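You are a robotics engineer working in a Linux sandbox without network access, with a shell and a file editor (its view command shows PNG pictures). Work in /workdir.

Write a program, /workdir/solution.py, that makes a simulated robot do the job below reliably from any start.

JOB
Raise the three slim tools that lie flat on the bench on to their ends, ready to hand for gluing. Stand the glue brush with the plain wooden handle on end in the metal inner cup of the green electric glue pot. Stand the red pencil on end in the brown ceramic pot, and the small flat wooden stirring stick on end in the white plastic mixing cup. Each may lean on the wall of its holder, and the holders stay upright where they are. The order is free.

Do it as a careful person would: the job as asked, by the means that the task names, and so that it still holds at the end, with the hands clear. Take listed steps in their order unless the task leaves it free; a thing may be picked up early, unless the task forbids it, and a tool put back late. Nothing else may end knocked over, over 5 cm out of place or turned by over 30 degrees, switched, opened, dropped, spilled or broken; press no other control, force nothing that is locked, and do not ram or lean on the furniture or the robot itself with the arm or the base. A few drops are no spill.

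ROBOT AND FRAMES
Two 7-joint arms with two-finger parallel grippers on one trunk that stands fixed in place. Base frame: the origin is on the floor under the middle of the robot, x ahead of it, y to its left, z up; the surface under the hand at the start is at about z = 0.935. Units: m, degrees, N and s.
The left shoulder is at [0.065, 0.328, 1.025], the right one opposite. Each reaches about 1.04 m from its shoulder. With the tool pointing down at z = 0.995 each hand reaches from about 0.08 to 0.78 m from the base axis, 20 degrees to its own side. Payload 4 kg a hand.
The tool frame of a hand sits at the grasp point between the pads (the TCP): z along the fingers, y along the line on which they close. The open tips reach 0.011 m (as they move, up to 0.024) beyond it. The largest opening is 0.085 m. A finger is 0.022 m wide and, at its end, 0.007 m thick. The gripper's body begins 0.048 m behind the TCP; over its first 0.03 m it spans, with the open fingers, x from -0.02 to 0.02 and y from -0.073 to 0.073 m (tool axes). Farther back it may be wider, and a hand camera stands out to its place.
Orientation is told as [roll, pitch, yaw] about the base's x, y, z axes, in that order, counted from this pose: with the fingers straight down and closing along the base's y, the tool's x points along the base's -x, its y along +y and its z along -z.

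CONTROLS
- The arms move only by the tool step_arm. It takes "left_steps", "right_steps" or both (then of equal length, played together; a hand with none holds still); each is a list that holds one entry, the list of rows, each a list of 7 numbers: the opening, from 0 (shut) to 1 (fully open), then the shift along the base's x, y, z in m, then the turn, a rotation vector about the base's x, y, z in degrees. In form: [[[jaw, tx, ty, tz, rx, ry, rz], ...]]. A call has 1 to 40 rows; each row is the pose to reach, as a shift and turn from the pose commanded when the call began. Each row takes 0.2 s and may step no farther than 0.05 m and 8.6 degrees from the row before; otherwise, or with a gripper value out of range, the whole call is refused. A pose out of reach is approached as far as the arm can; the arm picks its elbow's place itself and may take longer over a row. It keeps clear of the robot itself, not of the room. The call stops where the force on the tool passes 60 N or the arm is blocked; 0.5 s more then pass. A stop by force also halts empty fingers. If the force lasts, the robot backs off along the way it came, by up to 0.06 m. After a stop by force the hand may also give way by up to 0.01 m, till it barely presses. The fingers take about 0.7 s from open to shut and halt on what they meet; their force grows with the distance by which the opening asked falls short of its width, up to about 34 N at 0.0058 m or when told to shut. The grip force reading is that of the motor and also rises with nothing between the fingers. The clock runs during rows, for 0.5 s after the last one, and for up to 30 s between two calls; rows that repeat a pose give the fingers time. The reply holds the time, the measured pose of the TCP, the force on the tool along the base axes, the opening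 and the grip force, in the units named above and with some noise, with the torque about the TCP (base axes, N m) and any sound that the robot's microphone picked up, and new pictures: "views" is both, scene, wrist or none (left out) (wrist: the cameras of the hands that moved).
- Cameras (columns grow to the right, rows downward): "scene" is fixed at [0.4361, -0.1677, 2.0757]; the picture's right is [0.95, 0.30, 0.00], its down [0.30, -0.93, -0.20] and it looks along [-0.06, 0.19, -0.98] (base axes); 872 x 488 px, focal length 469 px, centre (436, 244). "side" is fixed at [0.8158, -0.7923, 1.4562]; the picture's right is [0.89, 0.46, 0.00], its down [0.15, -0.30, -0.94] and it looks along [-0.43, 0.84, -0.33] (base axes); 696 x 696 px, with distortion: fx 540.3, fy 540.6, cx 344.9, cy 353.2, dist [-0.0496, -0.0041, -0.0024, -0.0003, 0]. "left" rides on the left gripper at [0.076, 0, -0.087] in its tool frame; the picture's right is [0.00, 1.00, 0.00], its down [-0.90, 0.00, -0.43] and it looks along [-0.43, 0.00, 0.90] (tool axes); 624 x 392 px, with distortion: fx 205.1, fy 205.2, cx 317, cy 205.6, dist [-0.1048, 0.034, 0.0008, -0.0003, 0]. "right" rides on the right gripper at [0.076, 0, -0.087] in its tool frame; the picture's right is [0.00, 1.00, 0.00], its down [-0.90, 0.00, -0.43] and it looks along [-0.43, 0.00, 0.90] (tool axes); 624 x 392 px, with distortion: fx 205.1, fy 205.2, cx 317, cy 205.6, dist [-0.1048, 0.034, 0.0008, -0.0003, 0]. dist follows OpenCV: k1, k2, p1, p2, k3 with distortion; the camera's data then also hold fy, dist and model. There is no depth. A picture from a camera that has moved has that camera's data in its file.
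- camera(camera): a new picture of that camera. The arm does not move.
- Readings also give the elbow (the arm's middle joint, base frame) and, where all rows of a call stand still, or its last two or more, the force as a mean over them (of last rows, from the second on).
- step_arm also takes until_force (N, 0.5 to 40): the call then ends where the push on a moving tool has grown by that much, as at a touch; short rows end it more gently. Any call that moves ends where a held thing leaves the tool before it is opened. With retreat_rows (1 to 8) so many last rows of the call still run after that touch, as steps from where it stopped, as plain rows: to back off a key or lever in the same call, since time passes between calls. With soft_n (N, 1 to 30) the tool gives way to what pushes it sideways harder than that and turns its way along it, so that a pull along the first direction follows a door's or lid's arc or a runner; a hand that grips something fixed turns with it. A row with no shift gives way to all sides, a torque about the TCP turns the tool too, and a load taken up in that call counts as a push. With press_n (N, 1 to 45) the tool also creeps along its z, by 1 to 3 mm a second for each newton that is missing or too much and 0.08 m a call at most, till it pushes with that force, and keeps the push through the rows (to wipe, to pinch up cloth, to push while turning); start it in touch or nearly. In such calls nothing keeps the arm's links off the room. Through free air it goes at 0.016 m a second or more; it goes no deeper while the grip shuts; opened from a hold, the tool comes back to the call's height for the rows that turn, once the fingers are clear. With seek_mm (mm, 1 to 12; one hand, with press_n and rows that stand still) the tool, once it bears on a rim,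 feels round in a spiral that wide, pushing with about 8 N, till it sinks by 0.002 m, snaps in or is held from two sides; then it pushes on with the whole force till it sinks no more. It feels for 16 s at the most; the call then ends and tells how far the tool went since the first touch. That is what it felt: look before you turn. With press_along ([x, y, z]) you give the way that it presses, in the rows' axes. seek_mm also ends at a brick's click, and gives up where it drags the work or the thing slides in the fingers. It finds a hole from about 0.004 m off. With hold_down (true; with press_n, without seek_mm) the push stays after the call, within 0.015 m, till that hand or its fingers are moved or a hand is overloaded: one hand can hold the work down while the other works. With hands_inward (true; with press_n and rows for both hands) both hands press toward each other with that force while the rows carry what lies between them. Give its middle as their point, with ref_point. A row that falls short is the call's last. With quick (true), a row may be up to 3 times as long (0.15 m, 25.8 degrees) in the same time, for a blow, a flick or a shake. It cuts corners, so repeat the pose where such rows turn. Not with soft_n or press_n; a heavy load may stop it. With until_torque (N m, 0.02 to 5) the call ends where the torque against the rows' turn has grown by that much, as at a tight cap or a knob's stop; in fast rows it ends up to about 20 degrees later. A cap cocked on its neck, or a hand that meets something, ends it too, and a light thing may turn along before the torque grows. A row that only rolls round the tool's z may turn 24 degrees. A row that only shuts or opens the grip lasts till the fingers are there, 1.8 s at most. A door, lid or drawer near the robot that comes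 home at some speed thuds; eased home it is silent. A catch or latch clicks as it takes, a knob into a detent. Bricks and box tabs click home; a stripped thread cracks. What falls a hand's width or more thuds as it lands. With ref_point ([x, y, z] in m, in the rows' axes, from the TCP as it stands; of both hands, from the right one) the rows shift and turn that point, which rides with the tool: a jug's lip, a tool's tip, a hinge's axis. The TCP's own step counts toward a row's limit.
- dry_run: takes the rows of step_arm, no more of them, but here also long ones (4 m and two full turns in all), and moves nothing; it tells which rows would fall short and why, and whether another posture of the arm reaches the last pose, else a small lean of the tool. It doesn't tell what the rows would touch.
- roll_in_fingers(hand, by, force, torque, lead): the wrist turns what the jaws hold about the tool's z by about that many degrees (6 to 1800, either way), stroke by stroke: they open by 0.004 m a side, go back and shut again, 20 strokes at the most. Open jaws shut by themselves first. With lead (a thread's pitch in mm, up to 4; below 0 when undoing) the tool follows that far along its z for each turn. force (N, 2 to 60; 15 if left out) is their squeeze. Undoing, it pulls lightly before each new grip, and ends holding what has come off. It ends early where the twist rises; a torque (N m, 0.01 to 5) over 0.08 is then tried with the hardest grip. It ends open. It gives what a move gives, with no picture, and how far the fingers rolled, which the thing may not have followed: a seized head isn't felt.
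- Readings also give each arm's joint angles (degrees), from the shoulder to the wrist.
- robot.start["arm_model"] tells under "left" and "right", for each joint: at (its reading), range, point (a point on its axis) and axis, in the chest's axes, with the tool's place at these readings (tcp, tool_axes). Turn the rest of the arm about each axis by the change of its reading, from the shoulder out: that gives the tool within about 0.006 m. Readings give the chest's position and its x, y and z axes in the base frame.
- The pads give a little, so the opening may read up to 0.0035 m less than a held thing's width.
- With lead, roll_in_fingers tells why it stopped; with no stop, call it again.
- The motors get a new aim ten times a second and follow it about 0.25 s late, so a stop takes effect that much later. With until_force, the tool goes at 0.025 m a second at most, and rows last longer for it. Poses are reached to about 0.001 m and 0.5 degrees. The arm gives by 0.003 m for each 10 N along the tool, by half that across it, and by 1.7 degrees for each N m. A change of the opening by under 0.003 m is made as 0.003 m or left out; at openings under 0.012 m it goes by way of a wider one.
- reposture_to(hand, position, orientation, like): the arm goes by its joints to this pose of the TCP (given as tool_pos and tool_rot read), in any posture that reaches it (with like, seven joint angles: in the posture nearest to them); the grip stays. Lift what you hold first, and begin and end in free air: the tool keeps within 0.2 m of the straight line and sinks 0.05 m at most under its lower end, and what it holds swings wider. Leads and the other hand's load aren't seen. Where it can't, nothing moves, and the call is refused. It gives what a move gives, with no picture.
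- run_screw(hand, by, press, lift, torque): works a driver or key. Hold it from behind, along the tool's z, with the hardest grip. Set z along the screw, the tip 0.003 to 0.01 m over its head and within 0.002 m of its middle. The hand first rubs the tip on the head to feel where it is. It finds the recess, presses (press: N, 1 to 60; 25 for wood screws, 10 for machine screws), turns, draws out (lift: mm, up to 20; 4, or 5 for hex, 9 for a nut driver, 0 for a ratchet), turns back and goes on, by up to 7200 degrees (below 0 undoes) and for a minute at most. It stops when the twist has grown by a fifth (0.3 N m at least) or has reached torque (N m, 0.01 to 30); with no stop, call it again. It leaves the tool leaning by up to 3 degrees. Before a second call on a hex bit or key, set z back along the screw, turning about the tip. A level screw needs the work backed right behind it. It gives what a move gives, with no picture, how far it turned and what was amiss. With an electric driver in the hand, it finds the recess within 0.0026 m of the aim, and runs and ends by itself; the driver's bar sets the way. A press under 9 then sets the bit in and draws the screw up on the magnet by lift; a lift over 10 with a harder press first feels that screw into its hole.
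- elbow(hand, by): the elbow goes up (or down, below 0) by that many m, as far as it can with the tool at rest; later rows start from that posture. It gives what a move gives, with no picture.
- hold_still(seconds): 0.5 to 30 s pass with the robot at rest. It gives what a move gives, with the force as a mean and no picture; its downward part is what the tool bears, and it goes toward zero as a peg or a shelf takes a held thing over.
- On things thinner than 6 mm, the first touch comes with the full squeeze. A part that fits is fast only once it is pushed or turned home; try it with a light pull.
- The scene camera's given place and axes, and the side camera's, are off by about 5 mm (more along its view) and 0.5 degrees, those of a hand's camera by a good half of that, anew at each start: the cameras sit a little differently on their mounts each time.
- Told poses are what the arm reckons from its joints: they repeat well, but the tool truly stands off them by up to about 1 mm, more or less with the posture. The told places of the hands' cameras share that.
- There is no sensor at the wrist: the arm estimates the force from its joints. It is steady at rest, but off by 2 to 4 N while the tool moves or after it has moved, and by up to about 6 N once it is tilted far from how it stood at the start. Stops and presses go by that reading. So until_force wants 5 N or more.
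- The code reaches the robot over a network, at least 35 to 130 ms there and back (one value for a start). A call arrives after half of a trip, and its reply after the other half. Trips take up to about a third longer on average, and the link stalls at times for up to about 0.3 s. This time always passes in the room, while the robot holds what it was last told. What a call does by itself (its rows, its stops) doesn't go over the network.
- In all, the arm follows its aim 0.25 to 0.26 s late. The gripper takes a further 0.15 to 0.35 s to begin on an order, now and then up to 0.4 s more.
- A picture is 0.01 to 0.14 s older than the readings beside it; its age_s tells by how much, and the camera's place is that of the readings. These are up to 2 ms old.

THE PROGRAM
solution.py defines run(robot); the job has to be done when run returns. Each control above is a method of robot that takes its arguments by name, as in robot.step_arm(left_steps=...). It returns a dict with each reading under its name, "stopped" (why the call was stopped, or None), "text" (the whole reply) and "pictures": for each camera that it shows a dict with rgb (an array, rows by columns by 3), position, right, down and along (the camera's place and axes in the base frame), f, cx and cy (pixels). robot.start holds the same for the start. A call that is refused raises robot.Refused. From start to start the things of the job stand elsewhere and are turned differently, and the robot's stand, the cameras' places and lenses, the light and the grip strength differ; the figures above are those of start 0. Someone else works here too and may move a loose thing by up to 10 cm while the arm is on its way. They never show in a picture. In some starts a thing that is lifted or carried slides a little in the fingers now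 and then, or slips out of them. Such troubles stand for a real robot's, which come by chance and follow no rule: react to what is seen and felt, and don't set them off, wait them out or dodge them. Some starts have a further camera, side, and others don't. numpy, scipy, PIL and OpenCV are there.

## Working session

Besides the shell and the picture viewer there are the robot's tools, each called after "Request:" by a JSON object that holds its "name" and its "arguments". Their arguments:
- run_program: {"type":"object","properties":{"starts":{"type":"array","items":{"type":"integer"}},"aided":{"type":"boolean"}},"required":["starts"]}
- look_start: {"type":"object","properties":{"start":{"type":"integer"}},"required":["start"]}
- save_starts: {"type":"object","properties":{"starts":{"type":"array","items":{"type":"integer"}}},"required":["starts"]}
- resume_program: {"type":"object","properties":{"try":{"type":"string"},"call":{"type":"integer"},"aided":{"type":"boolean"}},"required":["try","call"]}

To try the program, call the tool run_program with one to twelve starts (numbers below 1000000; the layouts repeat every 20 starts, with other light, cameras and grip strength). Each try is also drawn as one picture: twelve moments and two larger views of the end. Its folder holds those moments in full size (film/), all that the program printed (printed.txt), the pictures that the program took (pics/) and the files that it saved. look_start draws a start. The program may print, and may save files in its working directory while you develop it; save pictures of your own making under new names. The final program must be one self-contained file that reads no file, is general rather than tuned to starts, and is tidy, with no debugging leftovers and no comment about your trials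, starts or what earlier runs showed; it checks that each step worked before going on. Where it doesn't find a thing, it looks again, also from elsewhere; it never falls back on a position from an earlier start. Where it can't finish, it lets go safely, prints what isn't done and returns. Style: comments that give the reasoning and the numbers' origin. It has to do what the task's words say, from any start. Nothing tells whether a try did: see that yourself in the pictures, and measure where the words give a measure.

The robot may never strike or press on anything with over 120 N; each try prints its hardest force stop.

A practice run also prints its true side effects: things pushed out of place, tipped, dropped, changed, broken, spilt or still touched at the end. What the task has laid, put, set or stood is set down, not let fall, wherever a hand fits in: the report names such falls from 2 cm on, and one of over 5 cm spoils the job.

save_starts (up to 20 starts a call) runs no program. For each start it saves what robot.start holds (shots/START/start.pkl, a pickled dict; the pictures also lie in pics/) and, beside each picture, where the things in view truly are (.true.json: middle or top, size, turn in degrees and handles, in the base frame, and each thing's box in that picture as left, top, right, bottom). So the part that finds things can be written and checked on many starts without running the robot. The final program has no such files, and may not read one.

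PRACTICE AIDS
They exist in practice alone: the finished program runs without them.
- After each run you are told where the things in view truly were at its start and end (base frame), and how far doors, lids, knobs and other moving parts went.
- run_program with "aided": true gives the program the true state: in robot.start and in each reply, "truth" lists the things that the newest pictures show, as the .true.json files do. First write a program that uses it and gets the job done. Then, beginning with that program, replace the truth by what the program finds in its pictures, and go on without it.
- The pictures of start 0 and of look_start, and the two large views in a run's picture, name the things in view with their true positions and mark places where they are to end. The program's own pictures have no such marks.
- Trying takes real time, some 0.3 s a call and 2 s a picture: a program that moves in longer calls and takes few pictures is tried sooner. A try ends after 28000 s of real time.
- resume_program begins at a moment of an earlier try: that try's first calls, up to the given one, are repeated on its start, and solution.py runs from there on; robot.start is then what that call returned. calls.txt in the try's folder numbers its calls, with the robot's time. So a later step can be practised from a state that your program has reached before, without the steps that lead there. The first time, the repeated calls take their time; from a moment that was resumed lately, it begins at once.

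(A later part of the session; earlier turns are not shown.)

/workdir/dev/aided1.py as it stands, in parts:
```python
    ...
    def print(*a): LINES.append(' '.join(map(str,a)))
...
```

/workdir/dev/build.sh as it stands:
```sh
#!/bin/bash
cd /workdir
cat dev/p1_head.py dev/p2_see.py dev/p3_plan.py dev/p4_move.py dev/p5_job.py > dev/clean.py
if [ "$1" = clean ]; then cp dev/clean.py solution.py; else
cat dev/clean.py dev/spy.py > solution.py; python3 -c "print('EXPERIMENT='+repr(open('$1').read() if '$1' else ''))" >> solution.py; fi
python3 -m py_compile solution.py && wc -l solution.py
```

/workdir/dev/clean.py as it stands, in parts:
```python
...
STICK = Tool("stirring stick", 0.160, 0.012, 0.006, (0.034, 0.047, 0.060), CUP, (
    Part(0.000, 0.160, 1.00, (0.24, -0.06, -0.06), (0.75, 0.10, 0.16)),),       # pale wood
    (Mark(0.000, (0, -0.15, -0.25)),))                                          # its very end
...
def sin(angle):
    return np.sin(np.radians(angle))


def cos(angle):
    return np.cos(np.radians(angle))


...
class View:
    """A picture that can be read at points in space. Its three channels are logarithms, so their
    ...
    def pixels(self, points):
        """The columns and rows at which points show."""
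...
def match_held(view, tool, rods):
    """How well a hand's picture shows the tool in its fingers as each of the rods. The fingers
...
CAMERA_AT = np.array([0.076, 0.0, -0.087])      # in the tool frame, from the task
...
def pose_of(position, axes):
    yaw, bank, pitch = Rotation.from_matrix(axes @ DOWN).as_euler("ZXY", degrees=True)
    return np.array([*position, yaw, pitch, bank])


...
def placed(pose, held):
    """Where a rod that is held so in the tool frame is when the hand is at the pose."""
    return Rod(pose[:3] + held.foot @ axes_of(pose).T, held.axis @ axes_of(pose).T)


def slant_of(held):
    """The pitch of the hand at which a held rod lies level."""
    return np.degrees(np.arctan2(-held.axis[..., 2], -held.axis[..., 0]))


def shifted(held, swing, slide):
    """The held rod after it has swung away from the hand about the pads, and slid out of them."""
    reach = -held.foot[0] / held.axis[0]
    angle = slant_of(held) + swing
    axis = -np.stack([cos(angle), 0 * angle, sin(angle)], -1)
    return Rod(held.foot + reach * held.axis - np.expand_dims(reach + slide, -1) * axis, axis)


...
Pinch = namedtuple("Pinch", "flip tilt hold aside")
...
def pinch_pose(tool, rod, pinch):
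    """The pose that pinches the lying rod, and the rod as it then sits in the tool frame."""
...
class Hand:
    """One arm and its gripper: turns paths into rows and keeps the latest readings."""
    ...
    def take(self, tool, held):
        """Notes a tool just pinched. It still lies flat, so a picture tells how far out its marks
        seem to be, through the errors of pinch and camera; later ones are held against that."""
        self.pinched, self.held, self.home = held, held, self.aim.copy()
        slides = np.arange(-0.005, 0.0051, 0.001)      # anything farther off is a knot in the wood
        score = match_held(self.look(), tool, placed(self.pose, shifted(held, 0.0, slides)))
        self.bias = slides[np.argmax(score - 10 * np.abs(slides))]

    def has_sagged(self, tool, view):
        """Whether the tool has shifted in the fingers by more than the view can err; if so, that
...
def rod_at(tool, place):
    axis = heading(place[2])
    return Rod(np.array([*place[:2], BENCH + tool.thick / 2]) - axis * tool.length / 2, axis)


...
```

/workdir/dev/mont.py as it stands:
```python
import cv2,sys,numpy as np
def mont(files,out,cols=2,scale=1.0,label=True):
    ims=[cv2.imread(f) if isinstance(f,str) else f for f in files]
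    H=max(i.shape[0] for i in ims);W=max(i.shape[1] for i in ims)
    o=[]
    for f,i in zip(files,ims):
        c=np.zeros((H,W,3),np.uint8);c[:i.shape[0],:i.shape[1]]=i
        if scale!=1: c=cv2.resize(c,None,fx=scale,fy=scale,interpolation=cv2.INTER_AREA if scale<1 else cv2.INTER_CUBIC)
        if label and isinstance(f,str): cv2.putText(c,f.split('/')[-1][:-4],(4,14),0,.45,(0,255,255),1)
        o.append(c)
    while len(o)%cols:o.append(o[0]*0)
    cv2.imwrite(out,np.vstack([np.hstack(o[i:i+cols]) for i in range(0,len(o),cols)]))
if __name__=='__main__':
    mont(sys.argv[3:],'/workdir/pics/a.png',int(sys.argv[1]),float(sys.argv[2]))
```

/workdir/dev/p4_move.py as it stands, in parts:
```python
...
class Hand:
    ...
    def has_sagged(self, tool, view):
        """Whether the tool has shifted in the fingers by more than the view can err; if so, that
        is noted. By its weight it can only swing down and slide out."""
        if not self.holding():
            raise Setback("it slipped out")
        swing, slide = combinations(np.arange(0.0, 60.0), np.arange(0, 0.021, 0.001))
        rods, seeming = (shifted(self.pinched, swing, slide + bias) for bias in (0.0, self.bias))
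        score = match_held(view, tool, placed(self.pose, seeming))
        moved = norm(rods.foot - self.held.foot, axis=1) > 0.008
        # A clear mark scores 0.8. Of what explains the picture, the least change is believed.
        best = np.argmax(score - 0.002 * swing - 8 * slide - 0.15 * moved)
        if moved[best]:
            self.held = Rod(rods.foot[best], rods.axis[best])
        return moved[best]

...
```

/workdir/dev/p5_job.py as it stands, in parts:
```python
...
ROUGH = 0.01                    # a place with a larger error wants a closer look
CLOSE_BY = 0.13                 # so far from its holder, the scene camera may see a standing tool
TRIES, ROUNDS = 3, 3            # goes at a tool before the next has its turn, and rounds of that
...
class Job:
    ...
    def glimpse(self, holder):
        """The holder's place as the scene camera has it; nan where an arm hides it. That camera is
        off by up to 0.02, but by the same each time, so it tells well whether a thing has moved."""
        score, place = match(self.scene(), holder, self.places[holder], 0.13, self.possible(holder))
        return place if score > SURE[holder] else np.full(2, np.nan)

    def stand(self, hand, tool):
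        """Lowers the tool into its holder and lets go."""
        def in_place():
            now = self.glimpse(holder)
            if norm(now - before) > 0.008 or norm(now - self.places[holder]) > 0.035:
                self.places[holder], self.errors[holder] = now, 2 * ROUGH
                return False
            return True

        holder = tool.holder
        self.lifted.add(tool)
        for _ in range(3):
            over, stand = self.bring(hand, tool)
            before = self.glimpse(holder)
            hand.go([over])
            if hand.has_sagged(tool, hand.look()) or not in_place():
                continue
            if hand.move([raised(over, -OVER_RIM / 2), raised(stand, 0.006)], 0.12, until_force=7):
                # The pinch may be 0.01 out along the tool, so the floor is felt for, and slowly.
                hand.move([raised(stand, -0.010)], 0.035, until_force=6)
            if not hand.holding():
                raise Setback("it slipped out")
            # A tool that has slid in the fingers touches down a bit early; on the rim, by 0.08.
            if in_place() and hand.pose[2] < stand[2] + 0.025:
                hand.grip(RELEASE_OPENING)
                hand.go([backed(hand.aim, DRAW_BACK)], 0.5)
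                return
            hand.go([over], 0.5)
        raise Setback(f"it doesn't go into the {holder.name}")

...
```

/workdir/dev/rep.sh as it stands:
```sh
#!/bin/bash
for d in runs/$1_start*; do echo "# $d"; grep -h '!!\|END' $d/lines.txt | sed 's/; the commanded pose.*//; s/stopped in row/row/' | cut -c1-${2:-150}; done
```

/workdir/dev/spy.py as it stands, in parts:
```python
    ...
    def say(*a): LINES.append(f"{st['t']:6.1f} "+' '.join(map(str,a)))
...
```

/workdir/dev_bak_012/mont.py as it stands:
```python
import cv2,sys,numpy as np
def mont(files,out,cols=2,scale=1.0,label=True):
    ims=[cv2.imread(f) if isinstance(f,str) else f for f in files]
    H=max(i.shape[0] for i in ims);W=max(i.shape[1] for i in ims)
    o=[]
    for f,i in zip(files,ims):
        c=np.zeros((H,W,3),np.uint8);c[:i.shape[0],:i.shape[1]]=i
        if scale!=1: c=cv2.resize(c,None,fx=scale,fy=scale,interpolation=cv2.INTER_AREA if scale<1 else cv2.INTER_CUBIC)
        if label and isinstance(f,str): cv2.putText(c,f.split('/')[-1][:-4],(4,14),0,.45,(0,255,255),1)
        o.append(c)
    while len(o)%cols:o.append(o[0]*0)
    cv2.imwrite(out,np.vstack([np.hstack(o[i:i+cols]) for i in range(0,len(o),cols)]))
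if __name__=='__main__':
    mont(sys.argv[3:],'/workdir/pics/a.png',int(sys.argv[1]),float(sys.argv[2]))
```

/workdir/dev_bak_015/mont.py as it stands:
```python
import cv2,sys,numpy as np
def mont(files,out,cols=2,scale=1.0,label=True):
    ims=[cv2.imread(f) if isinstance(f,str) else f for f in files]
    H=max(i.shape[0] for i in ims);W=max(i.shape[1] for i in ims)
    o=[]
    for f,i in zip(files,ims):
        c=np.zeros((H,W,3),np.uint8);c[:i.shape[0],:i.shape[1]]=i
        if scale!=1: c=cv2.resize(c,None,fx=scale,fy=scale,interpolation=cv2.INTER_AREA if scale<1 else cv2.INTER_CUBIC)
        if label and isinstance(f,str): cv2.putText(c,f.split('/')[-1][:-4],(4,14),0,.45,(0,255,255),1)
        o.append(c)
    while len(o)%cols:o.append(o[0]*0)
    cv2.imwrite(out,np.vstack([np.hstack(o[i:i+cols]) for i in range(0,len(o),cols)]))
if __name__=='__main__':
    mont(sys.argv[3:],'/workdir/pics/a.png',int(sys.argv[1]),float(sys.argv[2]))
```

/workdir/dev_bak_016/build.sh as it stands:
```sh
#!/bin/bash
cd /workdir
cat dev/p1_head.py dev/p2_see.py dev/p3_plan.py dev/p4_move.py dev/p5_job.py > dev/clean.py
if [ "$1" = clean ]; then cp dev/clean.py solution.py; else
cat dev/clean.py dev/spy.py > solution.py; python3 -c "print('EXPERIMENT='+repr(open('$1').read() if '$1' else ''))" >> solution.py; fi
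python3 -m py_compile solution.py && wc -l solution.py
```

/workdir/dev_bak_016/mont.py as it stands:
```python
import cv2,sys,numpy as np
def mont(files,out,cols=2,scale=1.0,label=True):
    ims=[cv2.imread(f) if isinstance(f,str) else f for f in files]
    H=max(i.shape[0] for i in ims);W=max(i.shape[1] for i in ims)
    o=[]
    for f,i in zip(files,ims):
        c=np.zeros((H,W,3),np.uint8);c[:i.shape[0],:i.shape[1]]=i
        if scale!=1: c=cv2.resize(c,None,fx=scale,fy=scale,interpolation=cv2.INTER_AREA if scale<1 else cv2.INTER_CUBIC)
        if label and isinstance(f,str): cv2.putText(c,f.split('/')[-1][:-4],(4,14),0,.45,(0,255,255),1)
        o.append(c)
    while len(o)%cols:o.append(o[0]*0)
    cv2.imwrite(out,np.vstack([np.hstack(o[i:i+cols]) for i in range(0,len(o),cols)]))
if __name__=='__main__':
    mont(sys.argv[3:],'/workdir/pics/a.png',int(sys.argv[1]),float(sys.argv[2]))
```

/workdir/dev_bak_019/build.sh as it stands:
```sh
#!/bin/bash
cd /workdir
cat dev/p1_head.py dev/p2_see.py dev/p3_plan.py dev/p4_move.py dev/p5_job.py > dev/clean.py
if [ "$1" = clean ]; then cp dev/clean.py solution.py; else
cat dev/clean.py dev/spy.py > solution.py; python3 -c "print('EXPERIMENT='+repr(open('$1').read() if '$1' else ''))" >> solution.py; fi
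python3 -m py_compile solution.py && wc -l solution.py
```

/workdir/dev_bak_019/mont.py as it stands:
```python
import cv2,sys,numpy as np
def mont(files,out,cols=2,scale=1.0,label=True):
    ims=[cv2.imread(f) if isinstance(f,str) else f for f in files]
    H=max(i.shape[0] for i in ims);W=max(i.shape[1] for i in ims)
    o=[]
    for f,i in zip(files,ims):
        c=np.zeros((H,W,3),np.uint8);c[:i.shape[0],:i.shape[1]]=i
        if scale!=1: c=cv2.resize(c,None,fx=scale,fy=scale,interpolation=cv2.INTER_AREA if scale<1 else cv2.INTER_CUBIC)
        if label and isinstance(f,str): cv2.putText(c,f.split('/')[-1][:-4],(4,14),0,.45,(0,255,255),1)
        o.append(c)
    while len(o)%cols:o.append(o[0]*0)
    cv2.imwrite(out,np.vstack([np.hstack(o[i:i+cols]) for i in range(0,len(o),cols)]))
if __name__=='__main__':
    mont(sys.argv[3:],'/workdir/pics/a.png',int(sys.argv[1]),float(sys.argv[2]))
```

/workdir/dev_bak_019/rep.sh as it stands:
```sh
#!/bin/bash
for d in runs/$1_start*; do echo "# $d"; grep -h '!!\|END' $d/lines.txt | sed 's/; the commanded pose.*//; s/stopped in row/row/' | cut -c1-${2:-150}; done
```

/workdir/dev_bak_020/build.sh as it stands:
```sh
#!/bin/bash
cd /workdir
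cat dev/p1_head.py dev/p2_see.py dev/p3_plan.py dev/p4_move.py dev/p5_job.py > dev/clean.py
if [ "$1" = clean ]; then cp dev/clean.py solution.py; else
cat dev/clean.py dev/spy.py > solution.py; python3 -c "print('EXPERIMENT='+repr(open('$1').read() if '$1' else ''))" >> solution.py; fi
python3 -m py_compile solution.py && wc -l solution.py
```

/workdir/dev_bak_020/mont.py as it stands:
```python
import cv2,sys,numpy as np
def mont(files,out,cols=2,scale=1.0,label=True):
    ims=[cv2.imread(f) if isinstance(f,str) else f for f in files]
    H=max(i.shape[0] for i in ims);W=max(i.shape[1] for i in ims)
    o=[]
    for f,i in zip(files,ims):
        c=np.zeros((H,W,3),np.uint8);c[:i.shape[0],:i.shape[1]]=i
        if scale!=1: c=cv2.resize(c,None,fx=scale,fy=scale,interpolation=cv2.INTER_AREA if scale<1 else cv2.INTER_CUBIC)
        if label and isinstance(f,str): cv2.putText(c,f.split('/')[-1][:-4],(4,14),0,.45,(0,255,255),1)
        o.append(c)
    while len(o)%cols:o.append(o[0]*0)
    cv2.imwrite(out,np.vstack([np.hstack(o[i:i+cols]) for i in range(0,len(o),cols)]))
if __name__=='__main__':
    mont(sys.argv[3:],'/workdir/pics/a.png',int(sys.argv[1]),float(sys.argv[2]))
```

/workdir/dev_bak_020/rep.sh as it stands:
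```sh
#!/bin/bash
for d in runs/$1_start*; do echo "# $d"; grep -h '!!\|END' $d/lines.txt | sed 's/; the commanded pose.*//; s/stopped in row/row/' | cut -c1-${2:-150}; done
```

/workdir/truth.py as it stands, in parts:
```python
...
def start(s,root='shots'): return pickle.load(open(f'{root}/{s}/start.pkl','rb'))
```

```bash
cd /workdir && bash dev/build.sh clean && cmp solution.py good/solution_027.py; bash dev/rep.sh 028; grep -n 'gauge\|plan \|==' runs/028_start111/lines.txt | cut -c1-200 | head -40;  grep -n 'gauge\|plan \|==' runs/028_start116/lines.txt | cut -c1-200 | head -40
```

```text
1312 solution.py
# runs/028_start111
  37.2 !!TOOL SHIFT glue brush [0.3, 0.234, 0.943] [0.316, 0.222, 0.943] -91.0 -89.0
  37.2 !!STOP fetch/lift row 7 (left hand): the held thing left the tool
  37.2 !!PRINT Setback with the glue brush: the left hand didn't arrive (row 7 (left hand): the held thing left the tool
  79.2 !!STOP fetch/lift row 6 (left hand): the held thing left the tool
  79.2 !!PRINT Setback with the glue brush: the left hand didn't arrive (row 6 (left hand): the held thing left the tool
 123.8 !!STOP stand/bring row 5 (left hand): the held thing left the tool
 123.8 !!PRINT Setback with the glue brush: the left hand didn't arrive (row 5 (left hand): the held thing left the tool
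 183.5 !!STOP stand row 10 (right hand): the force on the tool changed by as much as was asked
 259.1 !!STOP stand row 7 (right hand): the force on the tool changed by as much as was asked
 326.8 !!TOOL SHIFT glue brush [0.293, 0.236, 0.943] [0.309, 0.251, 0.943] -101.0 -104.0
 326.8 !!STOP fetch/lift row 8 (left hand): the held thing left the tool
 326.8 !!PRINT Setback with the glue brush: the left hand didn't arrive (row 8 (left hand): the held thing left the tool
 400.2 !!STOP stand row 13 (left hand): the force on the tool changed by as much as was asked
 411.9 END cpu 62 [('glue brush', 6), ('stirring stick', 99), ('pencil', 99)]
# runs/028_start116
  66.7 !!STOP stand row 10 (left hand): the force on the tool changed by as much as was asked
  97.3 !!PRINT Setback with the stirring stick: it can't be brought to the mixing cup.
 160.9 !!STOP stand row 12 (right hand): the force on the tool changed by as much as was asked
 211.4 !!STOP stand row 9 (right hand): the force on the tool changed by as much as was asked
 228.4 END cpu 27 [('glue brush', 7), ('stirring stick', 55), ('pencil', 96)]
1:   0.0 == glue brush
19:  24.8  plan glue brush left (False, 15, 0.04, False) [42.0, -22.0, 1.0, 122.0, 11.0, 68.0, -43.0] [('left', 27, np.float64(1.5)), ('right', 24, np.float64(7.0))]
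25:  35.4    gauge 5 fetch/pinch slant 15 (from 15) foot moved 0 bias -3 err [ 4. -0.  1.]  
29:  41.7 == glue brush
44:  67.2  plan glue brush left (False, 15, 0.04, False) [23.0, -19.0, -12.0, 120.0, 5.0, 67.0, -38.0] [('left', 24, np.float64(6.7)), ('right', 25, np.float64(3.9))]
50:  77.7    gauge 10 fetch/pinch slant 15 (from 15) foot moved 0 bias -2 err [ 3. -0.  1.]  
53:  83.8 == glue brush
69: 109.0  plan glue brush left (False, 15, 0.055, False) [26.0, -20.0, -9.0, 121.0, 6.0, 68.0, -37.0] [('left', 22, np.float64(6.7)), ('right', 26, np.float64(4.3))]
75: 119.4    gauge 15 fetch/pinch slant 15 (from 15) foot moved 0 bias -1 err [ 3. -0.  1.]  
76: 121.9    gauge 16 fetch/lift slant 15 (from 15) foot moved 0 bias -1 err [ 4. -1.  1.]  
80: 128.1 == stirring stick
95: 154.2  plan stirring stick right (True, 30, 0.034, False) [53.0, -12.0, 9.0, 122.0, -20.0, 47.0, 46.0] [('left', 62, np.float64(6.7)), ('right', 77, np.float64(0.2))]
101: 164.6    gauge 21 fetch/pinch slant 30 (from 30) foot moved 0 bias 4 err [-3. -1. -2.]  
102: 167.2    gauge 22 fetch/lift slant 30 (from 30) foot moved 0 bias 4 err [-4. -0. -2.]  
104: 173.1    gauge 23 stand/bring slant 30 (from 30) foot moved 0 bias 4 err [-5.  0. -2.]  
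107: 175.4    gauge 25 stand slant 30 (from 30) foot moved 0 bias 4 err [-4.  0. -2.]  
114: 191.5 == pencil
128: 233.2  plan pencil right (False, 15, 0.032, False) [10.0, -9.0, -26.0, 113.0, 11.0, 74.0, -88.0] [('left', 36, np.float64(9.4)), ('right', 99, np.float64(1.5))]
131: 243.3    gauge 34 fetch/pinch slant 15 (from 15) foot moved 0 bias 0 err [-6. -0. -2.]  
132: 245.7    gauge 35 fetch/lift slant 15 (from 15) foot moved 0 bias 0 err [-6. -1. -2.]  
134: 249.3    gauge 36 stand/bring slant 15 (from 15) foot moved 0 bias 0 err [-6.  0. -1.]  
137: 251.7    gauge 38 stand slant 15 (from 15) foot moved 0 bias 0 err [-6.  1. -2.]  
155: 277.9 == glue brush
167: 314.9  plan glue brush left (False, 15, 0.04, False) [75.0, -28.0, 20.0, 124.0, 21.0, 74.0, -51.0] [('left', 28, np.float64(1.1)), ('right', 3, np.float64(28.1)), ('left', 28, np.float64(1.1)), (
172: 324.8    gauge 50 fetch/pinch slant 15 (from 15) foot moved 0 bias -3 err [ 4. -1.  1.]  
176: 331.2 == glue brush
188: 369.1  plan glue brush left (False, 15, 0.055, False) [-135.0, 28.0, -166.0, 124.0, 12.0, 69.0, -23.0] [('left', 24, np.float64(6.7)), ('right', 0, -1), ('left', 24, np.float64(6.7)), ('right', 0
193: 379.3    gauge 55 fetch/pinch slant 15 (from 15) foot moved 0 bias -2 err [ 4. -0.  1.]  
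194: 381.9    gauge 56 fetch/lift slant 15 (from 15) foot moved 0 bias -2 err [ 4. -0.  1.]  
196: 388.3    gauge 57 stand/bring slant 15 (from 15) foot moved 0 bias -2 err [3. 0. 1.]  
199: 390.7    gauge 59 stand slant 15 (from 15) foot moved 0 bias -2 err [ 4. -0.  1.]  
1:   0.0 == glue brush
24:  35.1  plan glue brush left (False, 15, 0.04, False) [-69.0, 32.0, -154.0, 124.0, 29.0, 86.0, -91.0] [('left', 24, np.float64(4.0)), ('right', 12, np.float64(17.1))]
28:  46.0    gauge 6 fetch/pinch slant 15 (from 15) foot moved 0 bias -2 err [-0. -2. -0.]  
29:  49.0    gauge 7 fetch/lift slant 15 (from 15) foot moved 0 bias -2 err [-0. -2. -0.]  
31:  54.9    gauge 8 stand/bring slant 15 (from 15) foot moved 0 bias -2 err [-1. -0. -2.]  
34:  57.5    gauge 10 stand slant 15 (from 15) foot moved 0 bias -2 err [-1.  0. -1.]  
41:  73.5 == stirring stick
52:  83.6  plan stirring stick right (True, 15, 0.06, False) [-28.0, -41.0, -57.0, 110.0, -28.0, 81.0, -22.0] [('left', 29, np.float64(1.3)), ('right', 38, np.float64(0.6))]
58:  94.3    gauge 18 fetch/pinch slant 15 (from 15) foot moved 0 bias 0 err [ 5. -0.  1.]  
59:  97.3    gauge 19 fetch/lift slant 15 (from 15) foot moved 0 bias 0 err [5. 0. 2.]  
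62: 113.2 == stirring stick
75: 132.2  plan stirring stick right (True, 30, 0.047, False) [57.0, -13.0, -22.0, 121.0, 27.0, 65.0, -85.0] [('left', 41, np.float64(2.7)), ('right', 53, np.float64(0.4))]
81: 142.9    gauge 24 fetch/pinch slant 30 (from 30) foot moved 0 bias 5 err [ 1. -2.  1.]  
82: 145.5    gauge 25 fetch/lift slant 30 (from 30) foot moved 0 bias 5 err [ 1. -1.  1.]  
84: 150.0    gauge 26 stand/bring slant 30 (from 30) foot moved 0 bias 5 err [ 1. -1.  1.]  
87: 152.2    gauge 28 stand slant 30 (from 30) foot moved 0 bias 5 err [ 1. -1.  1.]  
94: 168.8 == pencil
104: 184.3  plan pencil right (False, 15, 0.046, False) [55.0, 4.0, 12.0, 101.0, 7.0, 87.0, -150.0] [('left', 35, np.float64(4.7)), ('right', 94, np.float64(3.6))]
108: 194.8    gauge 36 fetch/pinch slant 15 (from 15) foot moved 0 bias 3 err [-3.  0. -1.]  
109: 197.4    gauge 37 fetch/lift slant 15 (from 15) foot moved 0 bias 3 err [-3. -1.  0.]  
111: 200.7    gauge 38 stand/bring slant 15 (from 15) foot moved 0 bias 3 err [-3.  0.  0.]  
114: 203.3    gauge 40 stand slant 15 (from 15) foot moved 0 bias 3 err [-2. -0.  0.]  
```

```bash
cd /workdir && P=runs/027_start111/pics && python dev/mont.py 2 1.4 $P/053_left.png $P/056_left.png $P/059_left.png $P/066_left.png
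```

```text
(no output)
```

View /workdir/pics/a.png

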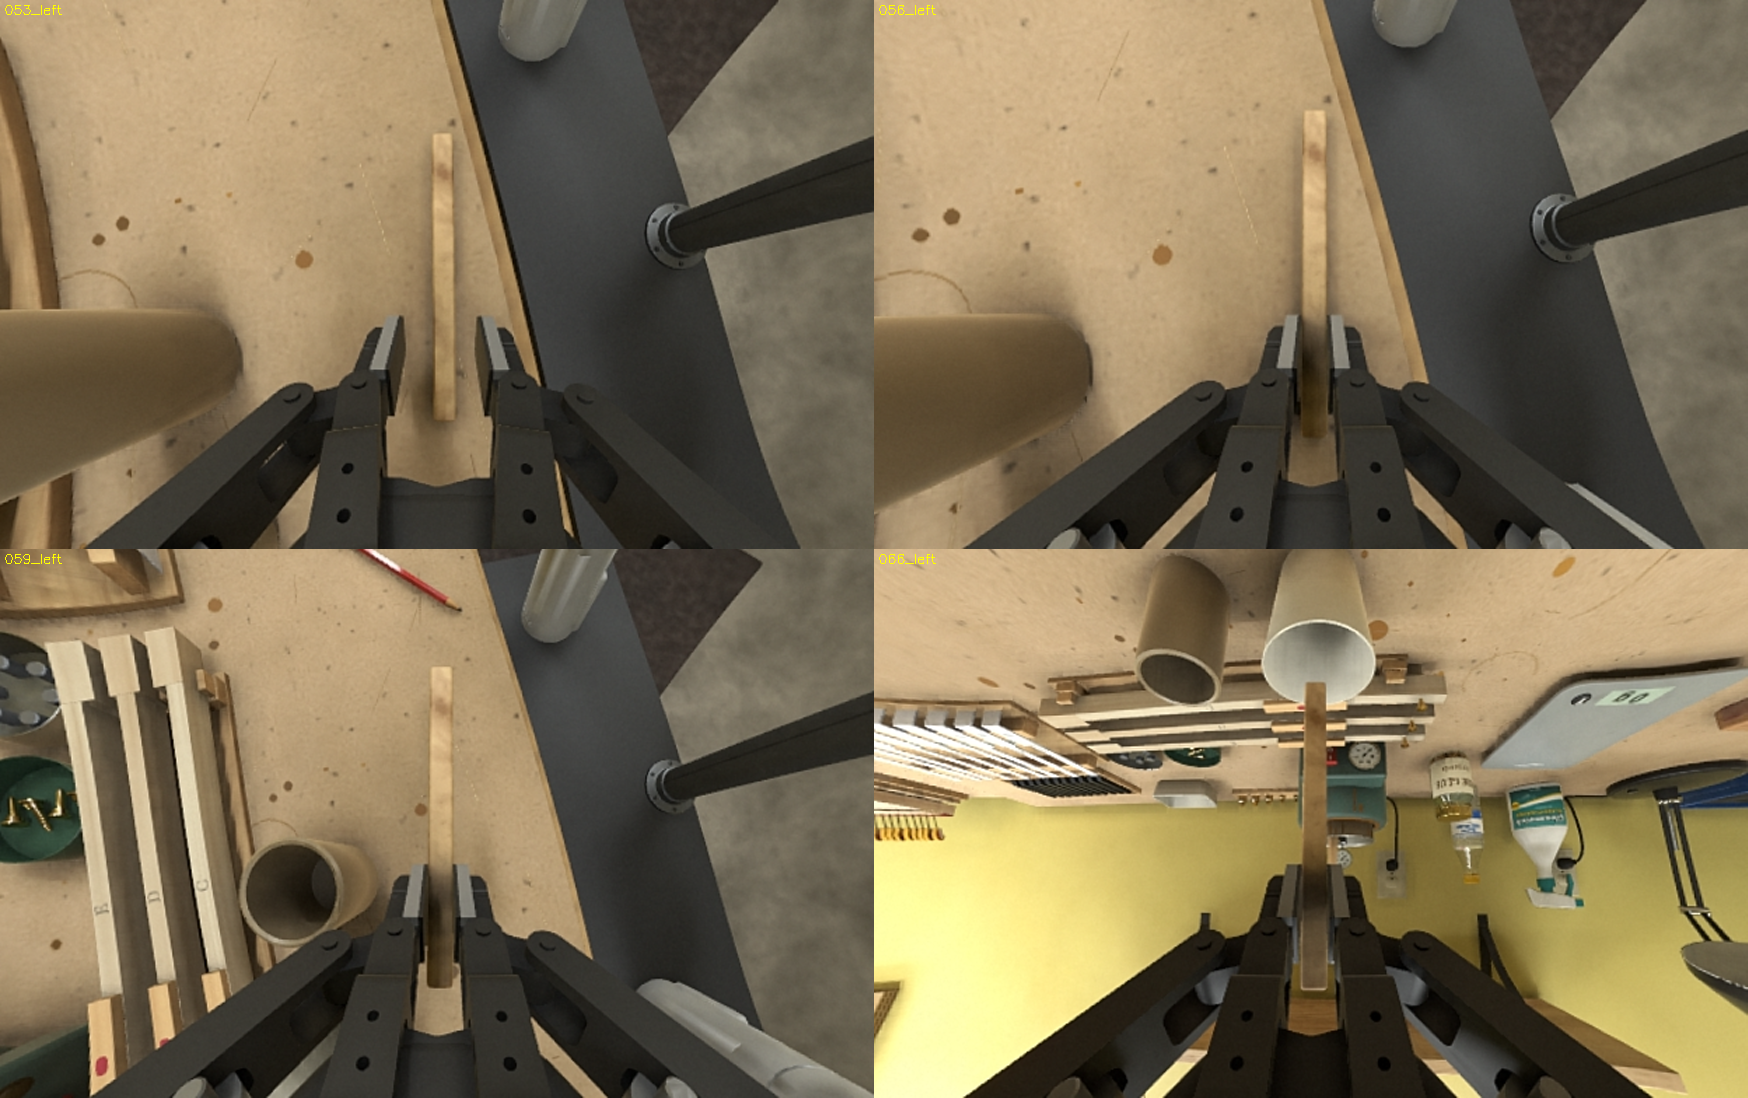

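```bash
cd /workdir && cat > dev/t_111.py <<'E'
import sys,json,cv2,numpy as np
sys.path.insert(0,'dev')
import clean as S
from clean import *
np.set_printoptions(precision=3,suppress=True,linewidth=200)
def load(run,n):
    p=json.load(open(f'runs/{run}/pics/{n}.json')); p['rgb']=cv2.imread(f'runs/{run}/pics/{n}.png')[...,::-1].copy()
    M=np.array([p['right'],p['down'],p['along']]).T
    a=np.arctan2(.43,.9); C=np.array([[0,1,0],[-np.cos(a),0,-np.sin(a)],[-np.sin(a),0,np.cos(a)]]).T
    ax=M@C.T; u,_,v=np.linalg.svd(ax); ax=u@v
    return p,pose_of(np.array(p['position'])-ax@CAMERA_AT,ax)
run='027_start111'
for n in ['056_left','059_left','063_left','066_left','074_left','077_left','085_left','088_left']:
    print(n,load(run,n)[1])
class H: pass
p,pose=load(run,'056_left')
for hold in STICK.holds:
    pp,held=pinch_pose(STICK,rod_at(STICK,[0,0,0]),Pinch(False,round(pose[4]/15)*15,hold,False))
    v=View(p,0.011); print('hold',hold,'row',v.pixels(placed(pose,held).foot[None])[1])
E
python dev/t_111.py
```

```text
056_left [ 0.275  0.048  0.962 76.376 30.248 -0.211]
059_left [ 0.336  0.048  1.061 76.367 30.214 -0.207]
063_left [  0.34    0.132   1.204  -4.012 -43.723   0.054]
066_left [  0.359   0.131   1.179  -4.094 -53.166  -0.173]
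074_left [  0.329   0.131   1.204  -3.708 -43.854   0.496]
077_left [  0.347   0.129   1.179  -3.635 -52.73    0.333]
085_left [  0.317   0.131   1.204  -3.853 -44.32   -0.031]
088_left [  0.335   0.129   1.178  -3.949 -53.24   -0.11 ]
hold 0.034 row [79.311]
hold 0.047 row [63.935]
hold 0.06 row [49.058]
```

```bash
cd /workdir && cat >> dev/t_111.py <<'E'
pp,held=pinch_pose(STICK,rod_at(STICK,[0,0,0]),Pinch(False,30,0.034,False))
print(held)
for sw in (0,4,8,14,20,30):
    for sl in (-0.01,0,0.01):
        r=placed(pose,shifted(held,float(sw),sl)); ends=np.array([r.foot,r.foot+r.axis*.16]); 
        print(sw,sl,'rows',v.pixels(ends)[1],'width px',205*.012/((ends-v.position)@v.axes[2]),'foot',shifted(held,float(sw),sl).foot)
ims=[]
for n in ['056_left','059_left','063_left','066_left','088_left']:
    im=cv2.imread(f'runs/{run}/pics/{n}.png')[60:340,285:350]; ims.append(cv2.resize(im,None,fx=4,fy=4,interpolation=cv2.INTER_CUBIC))
cv2.imwrite('pics/a.png',np.hstack(ims))
E
python dev/t_111.py | tail -19
```

```text
Rod(foot=array([0.097, 0.   , 0.084]), axis=array([-0.866,  0.   , -0.5  ]))
0 -0.01 rows [ 91.515 321.734] width px [17.083 18.7  ] foot [0.089 0.    0.079]
0 0 rows [ 79.311 306.792] width px [16.991 18.59 ] foot [0.097 0.    0.084]
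0 0.01 rows [ 67.437 291.744] width px [16.9   18.482] foot [0.106 0.    0.089]
4 -0.01 rows [ 97.582 324.503] width px [16.281 19.287] foot [0.085 0.    0.085]
4 0 rows [ 86.422 308.714] width px [16.124 19.067] foot [0.093 0.    0.09 ]
4 0.01 rows [ 75.64  292.971] width px [15.97  18.852] foot [0.101 0.    0.096]
8 -0.01 rows [103.697 326.982] width px [15.558 19.906] foot [0.081 0.    0.09 ]
8 0 rows [ 93.482 310.357] width px [15.349 19.564] foot [0.088 0.    0.097]
8 0.01 rows [ 83.675 293.951] width px [15.145 19.234] foot [0.096 0.    0.103]
14 -0.01 rows [112.92  330.067] width px [14.605 20.89 ] foot [0.074 0.    0.099]
14 0 rows [103.968 312.229] width px [14.336 20.343] foot [0.081 0.    0.105]
14 0.01 rows [ 95.441 294.916] width px [14.076 19.824] foot [0.088 0.    0.112]
20 -0.01 rows [122.166 332.255] width px [13.79  21.938] foot [0.066 0.    0.106]
20 0 rows [114.321 313.295] width px [13.477 21.157] foot [0.072 0.    0.113]
20 0.01 rows [106.895 295.213] width px [13.178 20.429] foot [0.079 0.    0.121]
30 -0.01 rows [137.557 333.435] width px [12.686 23.797] foot [0.051 0.    0.116]
30 0 rows [131.281 312.969] width px [12.326 22.562] foot [0.056 0.    0.125]
30 0.01 rows [125.389 294.049] width px [11.986 21.449] foot [0.061 0.    0.133]
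```

View /workdir/pics/a.png

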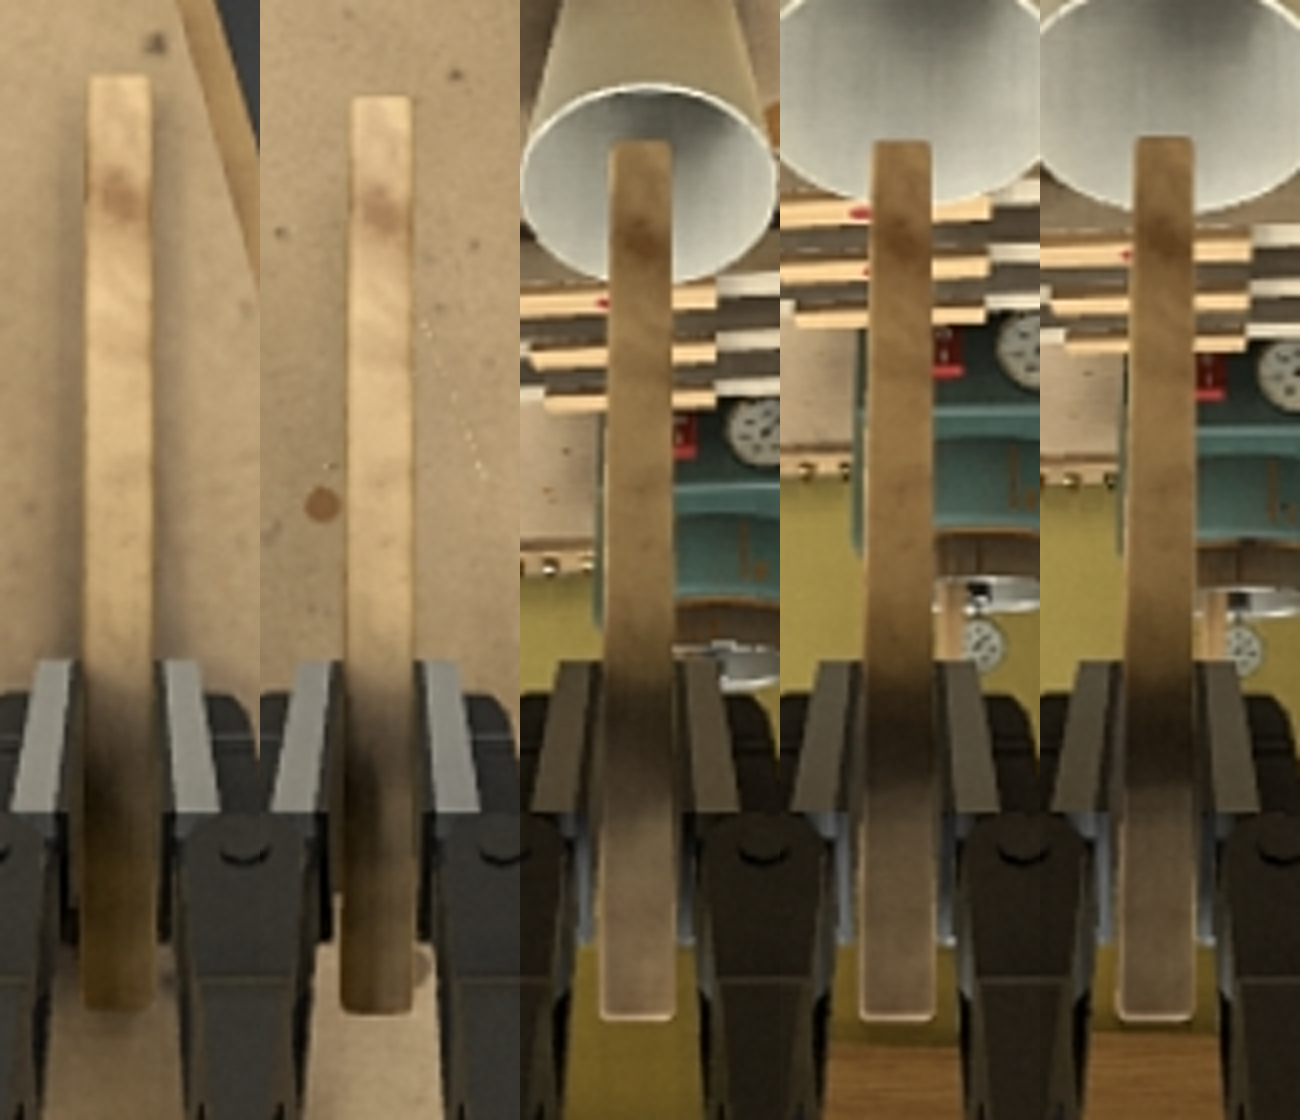

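```bash
cd /workdir && cat > dev/t_111b.py <<'E'
import sys,json,cv2,numpy as np
sys.path.insert(0,'dev')
from clean import *
np.set_printoptions(precision=3,suppress=True,linewidth=200)
def load(run,n):
    p=json.load(open(f'runs/{run}/pics/{n}.json')); p['rgb']=cv2.imread(f'runs/{run}/pics/{n}.png')[...,::-1].copy()
    M=np.array([p['right'],p['down'],p['along']]).T
    a=np.arctan2(.43,.9); C=np.array([[0,1,0],[-np.cos(a),0,-np.sin(a)],[-np.sin(a),0,np.cos(a)]]).T
    ax=M@C.T; u,_,v=np.linalg.svd(ax); ax=u@v
    return p,pose_of(np.array(p['position'])-ax@CAMERA_AT,ax)
run='027_start111'
h=Hand.__new__(Hand); h.jaw=0; h.opening=.011
p,h.pose=load(run,'056_left'); h.aim=h.pose; h.look=lambda:View(p,.011)
h.take(STICK,pinch_pose(STICK,rod_at(STICK,[0,0,0]),Pinch(False,30,0.034,False))[1]); print('bias',h.bias)
for n in ['059_left','063_left','066_left','074_left','077_left','085_left','088_left']:
    p,h.pose=load(run,n); v=View(p,.011)
    sw=np.arange(0,24.); sc=match_held(v,STICK,placed(h.pose,shifted(h.pinched,sw,0*sw+h.bias)))
    print(n,h.has_sagged(STICK,v),slant_of(h.held).round(1),h.held.foot,'\n   ',sc.round(2))
E
python dev/t_111b.py
```

```text
bias -0.001
059_left True 44.0 [0.081 0.    0.105] 
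    [0.27 0.28 0.17 0.21 0.2  0.17 0.16 0.2  0.18 0.21 0.27 0.27 0.24 0.35 0.45 0.44 0.37 0.42 0.41 0.33 0.13 0.09 0.1  0.06]
063_left False 44.0 [0.081 0.    0.105] 
    [-0.3  -0.04  0.49  0.38  0.34  0.38  0.69  1.03  1.12  1.11  0.89  0.61  0.64  0.57  0.53  0.55  0.51  0.49  0.73  0.83  0.89  0.87  0.91  0.86]
066_left False 44.0 [0.081 0.    0.105] 
    [0.21 0.21 0.22 0.24 0.28 0.31 0.55 1.07 1.19 1.22 0.95 0.69 0.64 0.58 0.58 0.66 0.77 0.93 0.9  0.89 0.89 0.91 0.94 0.84]
074_left False 44.0 [0.081 0.    0.105] 
    [-0.34 -0.24  0.36  0.3   0.3   0.38  0.82  1.09  1.1   1.04  0.81  0.59  0.63  0.59  0.61  0.68  0.64  0.58  0.81  0.91  0.91  0.92  0.91  0.75]
077_left False 44.0 [0.081 0.    0.105] 
    [0.23 0.23 0.24 0.25 0.27 0.28 0.69 1.13 1.21 1.17 0.83 0.6  0.62 0.55 0.61 0.6  0.56 0.66 0.94 1.02 0.92 0.96 0.97 0.73]
085_left False 44.0 [0.081 0.    0.105] 
    [0.1  0.3  0.35 0.24 0.27 0.4  0.91 1.12 1.08 0.97 0.71 0.56 0.61 0.48 0.52 0.55 0.5  0.47 0.76 0.89 0.86 0.88 0.89 0.68]
088_left False 44.0 [0.081 0.    0.105] 
    [0.24 0.23 0.21 0.26 0.26 0.31 0.86 1.19 1.22 1.08 0.81 0.56 0.61 0.57 0.54 0.53 0.53 0.64 0.83 0.88 0.86 0.89 0.89 0.77]
```

```bash
cd /workdir && python - <<'E'
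def sub(f,a,b):
    s=open(f).read(); assert s.count(a)==1,(f,a); open(f,'w').write(s.replace(a,b))
sub('dev/p4_move.py','''        moved = norm(rods.foot - self.held.foot, axis=1) > 0.008
''','''        # It can't swing back, so less swing than is noted means that an earlier view misled.
        moved = ((norm(rods.foot - self.held.foot, axis=1) > 0.008)
                 | (slant_of(rods) < slant_of(self.held) - 0.5))
''')
sub('dev/p5_job.py','''        def in_place():
            now = self.glimpse(holder)
            if norm(now - before) > 0.008 or norm(now - self.places[holder]) > 0.035:
                self.places[holder], self.errors[holder] = now, 2 * ROUGH
                return False
            return True
''','''        def in_place(nudge=0.0):
            now = self.glimpse(holder)
            moved = norm(now - before) > 0.008      # two pixels and a half
            if norm(now - self.places[holder]) > 0.035 or moved and norm(now - before) > nudge:
                self.places[holder], self.errors[holder] = now, 2 * ROUGH
                return False
            if moved:
                self.places[holder] = self.places[holder] + now - before
            return True
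''')
sub('dev/p5_job.py','''            if in_place() and hand.pose[2] < stand[2] + 0.025:
''','''            # Its foot may have nudged the holder along, but is inside if by less than any radius.
            if in_place(nudge=0.02) and hand.pose[2] < stand[2] + 0.025:
''')
E
bash dev/build.sh clean && awk 'length>100' solution.py; python dev/t_111b.py | grep left; python -c "print(1.07/469*2.5, 1.15/469)"
```

```text
1318 solution.py
059_left True 44.0 [0.081 0.    0.105] 
063_left True 39.0 [0.088 0.    0.099] 
066_left False 39.0 [0.088 0.    0.099] 
074_left False 39.0 [0.088 0.    0.099] 
077_left False 39.0 [0.088 0.    0.099] 
085_left False 39.0 [0.088 0.    0.099] 
088_left False 39.0 [0.088 0.    0.099] 
0.005703624733475481 0.002452025586353944
```

```bash
cd /workdir && python - <<'E'
def sub(f,a,b):
    s=open(f).read(); assert s.count(a)==1,(f,a); open(f,'w').write(s.replace(a,b))
sub('dev/p5_job.py','''        def in_place(nudge=0.0):
            now = self.glimpse(holder)
            moved = norm(now - before) > 0.008      # two pixels and a half
            if norm(now - self.places[holder]) > 0.035 or moved and norm(now - before) > nudge:
                self.places[holder], self.errors[holder] = now, 2 * ROUGH
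                return False
            if moved:
''','''        def in_place(slack):
            now = self.glimpse(holder)
            if norm(now - before) > slack or norm(now - self.places[holder]) > 0.035:
                self.places[holder], self.errors[holder] = now, 2 * ROUGH
                return False
            if norm(now - before) > STILL:
''')
sub('dev/p5_job.py','or not in_place():','or not in_place(STILL):')
sub('dev/p5_job.py','''            # Its foot may have nudged the holder along, but is inside if by less than any radius.
            if in_place(nudge=0.02) and''','''            # A holder that has shifted by less than its radius was only nudged from the inside.
            if in_place(0.02) and''')
sub('dev/p5_job.py','''CLOSE_BY = ''','''STILL = 0.008                   # some three pixels of the scene camera; a lesser shift is none
CLOSE_BY = ''')
E
cat > dev/x_116.py <<'E'
import pickle,numpy as np
_b=Job.bring; _h=Job.hover; _pl=Job.plans
def plans(self,tool,_pl=_pl,say=say):
    r=_pl(self,tool)
    for p in r[:6]: say('!!PLAN',round(p.cost,1),p.hand.name,tuple(p.pinch),p.posture is not None,p.pose,p.joints.round())
    return r
def bring(self,hand,tool,_b=_b,say=say,robot=robot,pickle=pickle):
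    try: return _b(self,hand,tool)
    except Setback as e:
        say('!!BRING',hand.aim,hand.joints,hand.home)
        s={k:v for k,v in robot.start.items() if k!='pictures'}
        pickle.dump((s,hand.name,hand.aim,hand.joints,hand.home,tuple(hand.held),{k.name:v for k,v in self.places.items()}),open('dump.pkl','wb'))
        raise RuntimeError
Job.bring=bring; Job.plans=plans
E
bash dev/build.sh dev/x_116.py
```

```text
1410 solution.py
```

Request:
{"name": "run_program", "arguments": {"starts": [116], "aided": true}}

```text
start 116: the program ran to its end; ended at 99 s after 49 calls; force stops 0; side effects: stir stick is still touched; picture: runs/029_start116/film.png
truly, at the start (base frame, m): glue brush middle [0.25, 0.233, 0.943], turned -90.0 degrees; glue pot liner middle [0.675, 0.15, 1.056], turned -90.0 degrees; stirring stick middle [0.239, -0.063, 0.938], turned -178.0 degrees; mixing cup middle [0.363, 0.014, 0.978], turned -58.0 degrees; pencil middle [0.26, -0.228, 0.939], turned 73.0 degrees; brush jar middle [0.382, -0.219, 0.977], turned -104.0 degrees; kitchen scale tare button middle [0.484, 0.425, 0.954], slid to -0.0 (shut 0.0, open 0.002); white keytop middle [0.55, -0.335, 0.956], turned -90.0 degrees; white keytop middle [0.55, -0.37, 0.956], turned -90.0 degrees; white keytop middle [0.55, -0.3, 0.956], turned -90.0 degrees; white keytop middle [0.55, -0.405, 0.956], turned -90.0 degrees; white keytop middle [0.55, -0.44, 0.956], turned -90.0 degrees; white keytop middle [0.55, -0.475, 0.956], turned -90.0 degrees; keytop rack middle [0.547, -0.44, 0.95], turned -90.0 degrees; white keytop middle [0.55, -0.51, 0.956], turned -90.0 degrees; kitchen scale middle [0.57, 0.48, 0.944], turned -90.0 degrees
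truly, at the end (base frame, m): glue brush middle [0.642, 0.176, 1.089], turned 64.0 degrees; glue pot liner middle [0.675, 0.15, 1.056], turned -90.0 degrees; stirring stick middle [0.299, -0.123, 1.037], turned -178.0 degrees; mixing cup middle [0.363, 0.014, 0.978], turned -58.0 degrees; pencil middle [0.26, -0.228, 0.939], turned 73.0 degrees; brush jar middle [0.382, -0.219, 0.977], turned -104.0 degrees; loose bare key middle [0.455, 0.027, 0.973], turned -90.0 degrees; loose bare key middle [0.488, 0.027, 0.973], turned -90.0 degrees; kitchen scale tare button middle [0.484, 0.425, 0.954], slid to -0.0 (shut 0.0, open 0.002); key cradle middle [0.488, 0.015, 0.951], turned -90.0 degrees; loose bare key middle [0.521, 0.027, 0.973], turned -90.0 degrees; white keytop middle [0.55, -0.3, 0.956], turned -90.0 degrees; spare capstan middle [0.577, -0.089, 0.944], turned -90.0 degrees; key lead middle [0.577, -0.187, 0.944], turned -90.0 degrees; kitchen scale middle [0.57, 0.48, 0.944], turned -90.0 degrees; key lead middle [0.582, -0.212, 0.944], turned -90.0 degrees
truly, parts that move: kitchen scale tare button slides from 0 (shut) to 2 (open) mm: -0 at the start, -0 to -0 on the way, -0 at the end; dial turns from 0 (shut) to 355 (open) degrees: 0 at the start, 0 to 0 on the way, 0 at the end; glue pot switch turns from -14 (shut) to 14 (open) degrees: -14 at the start, -14 to -14 on the way, -14 at the end; liner thermometer needle turns from 0 (shut) to 270 (open) degrees: 0 at the start, 0 to 0 on the way, 0 at the end; jacket thermometer needle turns from 0 (shut) to 270 (open) degrees: 0 at the start, 0 to 0 on the way, 0 at the end
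```

```bash
cd /workdir && bash dev/build.sh clean; bash dev/rep.sh 029 220
```

```text
1318 solution.py
# runs/029_start116
  26.0 !!PLAN 25.5 left (False, 15, 0.04, False) False [   0.2      0.233    0.962 -179.599   15.       0.   ] [ -69.   33. -154.  124.   29.   86.  -91.]
  26.0 !!PLAN 27.4 left (False, 0, 0.07, False) True [  0.176   0.232   0.96  180.401   0.      0.   ] [ 42. -22.   1. 121.   1.  82. -41.]
  26.0 !!PLAN 28.3 left (False, 15, 0.04, False) True [  0.2     0.233   0.962 180.401  15.      0.   ] [ 34. -29. -10. 124.   6.  73. -45.]
  26.0 !!PLAN 29.2 left (False, 15, 0.055, False) False [   0.185    0.232    0.962 -179.599   15.       0.   ] [ -70.   32. -157.  124.   27.   86.  -93.]
  26.0 !!PLAN 29.2 left (False, 0, 0.055, False) True [  0.191   0.233   0.96  180.401   0.      0.   ] [ 44. -21.   5. 120.   2.  81. -40.]
  26.0 !!PLAN 29.9 left (False, 15, 0.04, False) True [   0.2      0.233    0.962 -179.599   15.       0.   ] [-109.   28. -169.  124.   19.   77.  -65.]
  67.0 !!STOP stand row 10 (left hand): the force on the tool changed by as much as was asked
  77.2 !!PLAN 29.1 right (True, 15, 0.06, False) False [   0.168   -0.067    0.962 -177.64    15.       0.   ] [  6. -13. -62. 110.   2.  70. -66.]
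  77.2 !!PLAN 32.1 left (True, 15, 0.06, False) True [  0.168  -0.067   0.962 182.36   15.      0.   ] [ 69.  15. -22.  90.  21.  78. -97.]
  77.2 !!PLAN 34.0 left (True, 15, 0.047, False) True [  0.181  -0.066   0.962 182.36   15.      0.   ] [ 70.  14. -19.  90.  20.  77. -95.]
  77.2 !!PLAN 37.5 right (True, 15, 0.06, False) True [   0.168   -0.067    0.962 -177.64    15.       0.   ] [ 47.  -6. -32. 110.  12.  72. -80.]
  77.2 !!PLAN 42.2 left (True, 15, 0.034, False) True [  0.194  -0.066   0.962 182.36   15.      0.   ] [ 70.  14. -15.  90.  19.  77. -92.]
  77.2 !!PLAN 43.7 left (True, 15, 0.06, False) True [   0.168   -0.067    0.962 -177.64    15.       0.   ] [ 85.  13.  -1.  90.  16.  76. -92.]
  97.9 !!BRING [   0.239   -0.125    1.062 -177.4     15.       0.   ] [-27.1 -30.  -52.6 114.1 -18.9  71.3 -17.8] [   0.179   -0.065    0.962 -177.4     15.       0.   ]
  97.9 !!CRASH Traceback (most recent call last):
  97.9 END cpu 11 [('glue brush', 7), ('stirring stick', 0), ('pencil', 0)]
```

```bash
cd /workdir && bash dev/build.sh clean && awk 'length>100' solution.py && diff good/solution_027.py solution.py; cp solution.py good/solution_030_untested.py
```

```text
1318 solution.py
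869c869,871
<         moved = norm(rods.foot - self.held.foot, axis=1) > 0.008
---
>         # It can't swing back, so less swing than is noted means that an earlier view misled.
>         moved = ((norm(rods.foot - self.held.foot, axis=1) > 0.008)
>                  | (slant_of(rods) < slant_of(self.held) - 0.5))
925a928
> STILL = 0.008                   # some three pixels of the scene camera; a lesser shift is none
1240c1243
<         def in_place():
---
>         def in_place(slack):
1242c1245
<             if norm(now - before) > 0.008 or norm(now - self.places[holder]) > 0.035:
---
>             if norm(now - before) > slack or norm(now - self.places[holder]) > 0.035:
1244a1248,1249
>             if norm(now - before) > STILL:
>                 self.places[holder] = self.places[holder] + now - before
1253c1258
<             if hand.has_sagged(tool, hand.look()) or not in_place():
---
>             if hand.has_sagged(tool, hand.look()) or not in_place(STILL):
1261c1266,1267
<             if in_place() and hand.pose[2] < stand[2] + 0.025:
---
>             # A holder that has shifted by less than its radius was only nudged from the inside.
>             if in_place(0.02) and hand.pose[2] < stand[2] + 0.025:
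```

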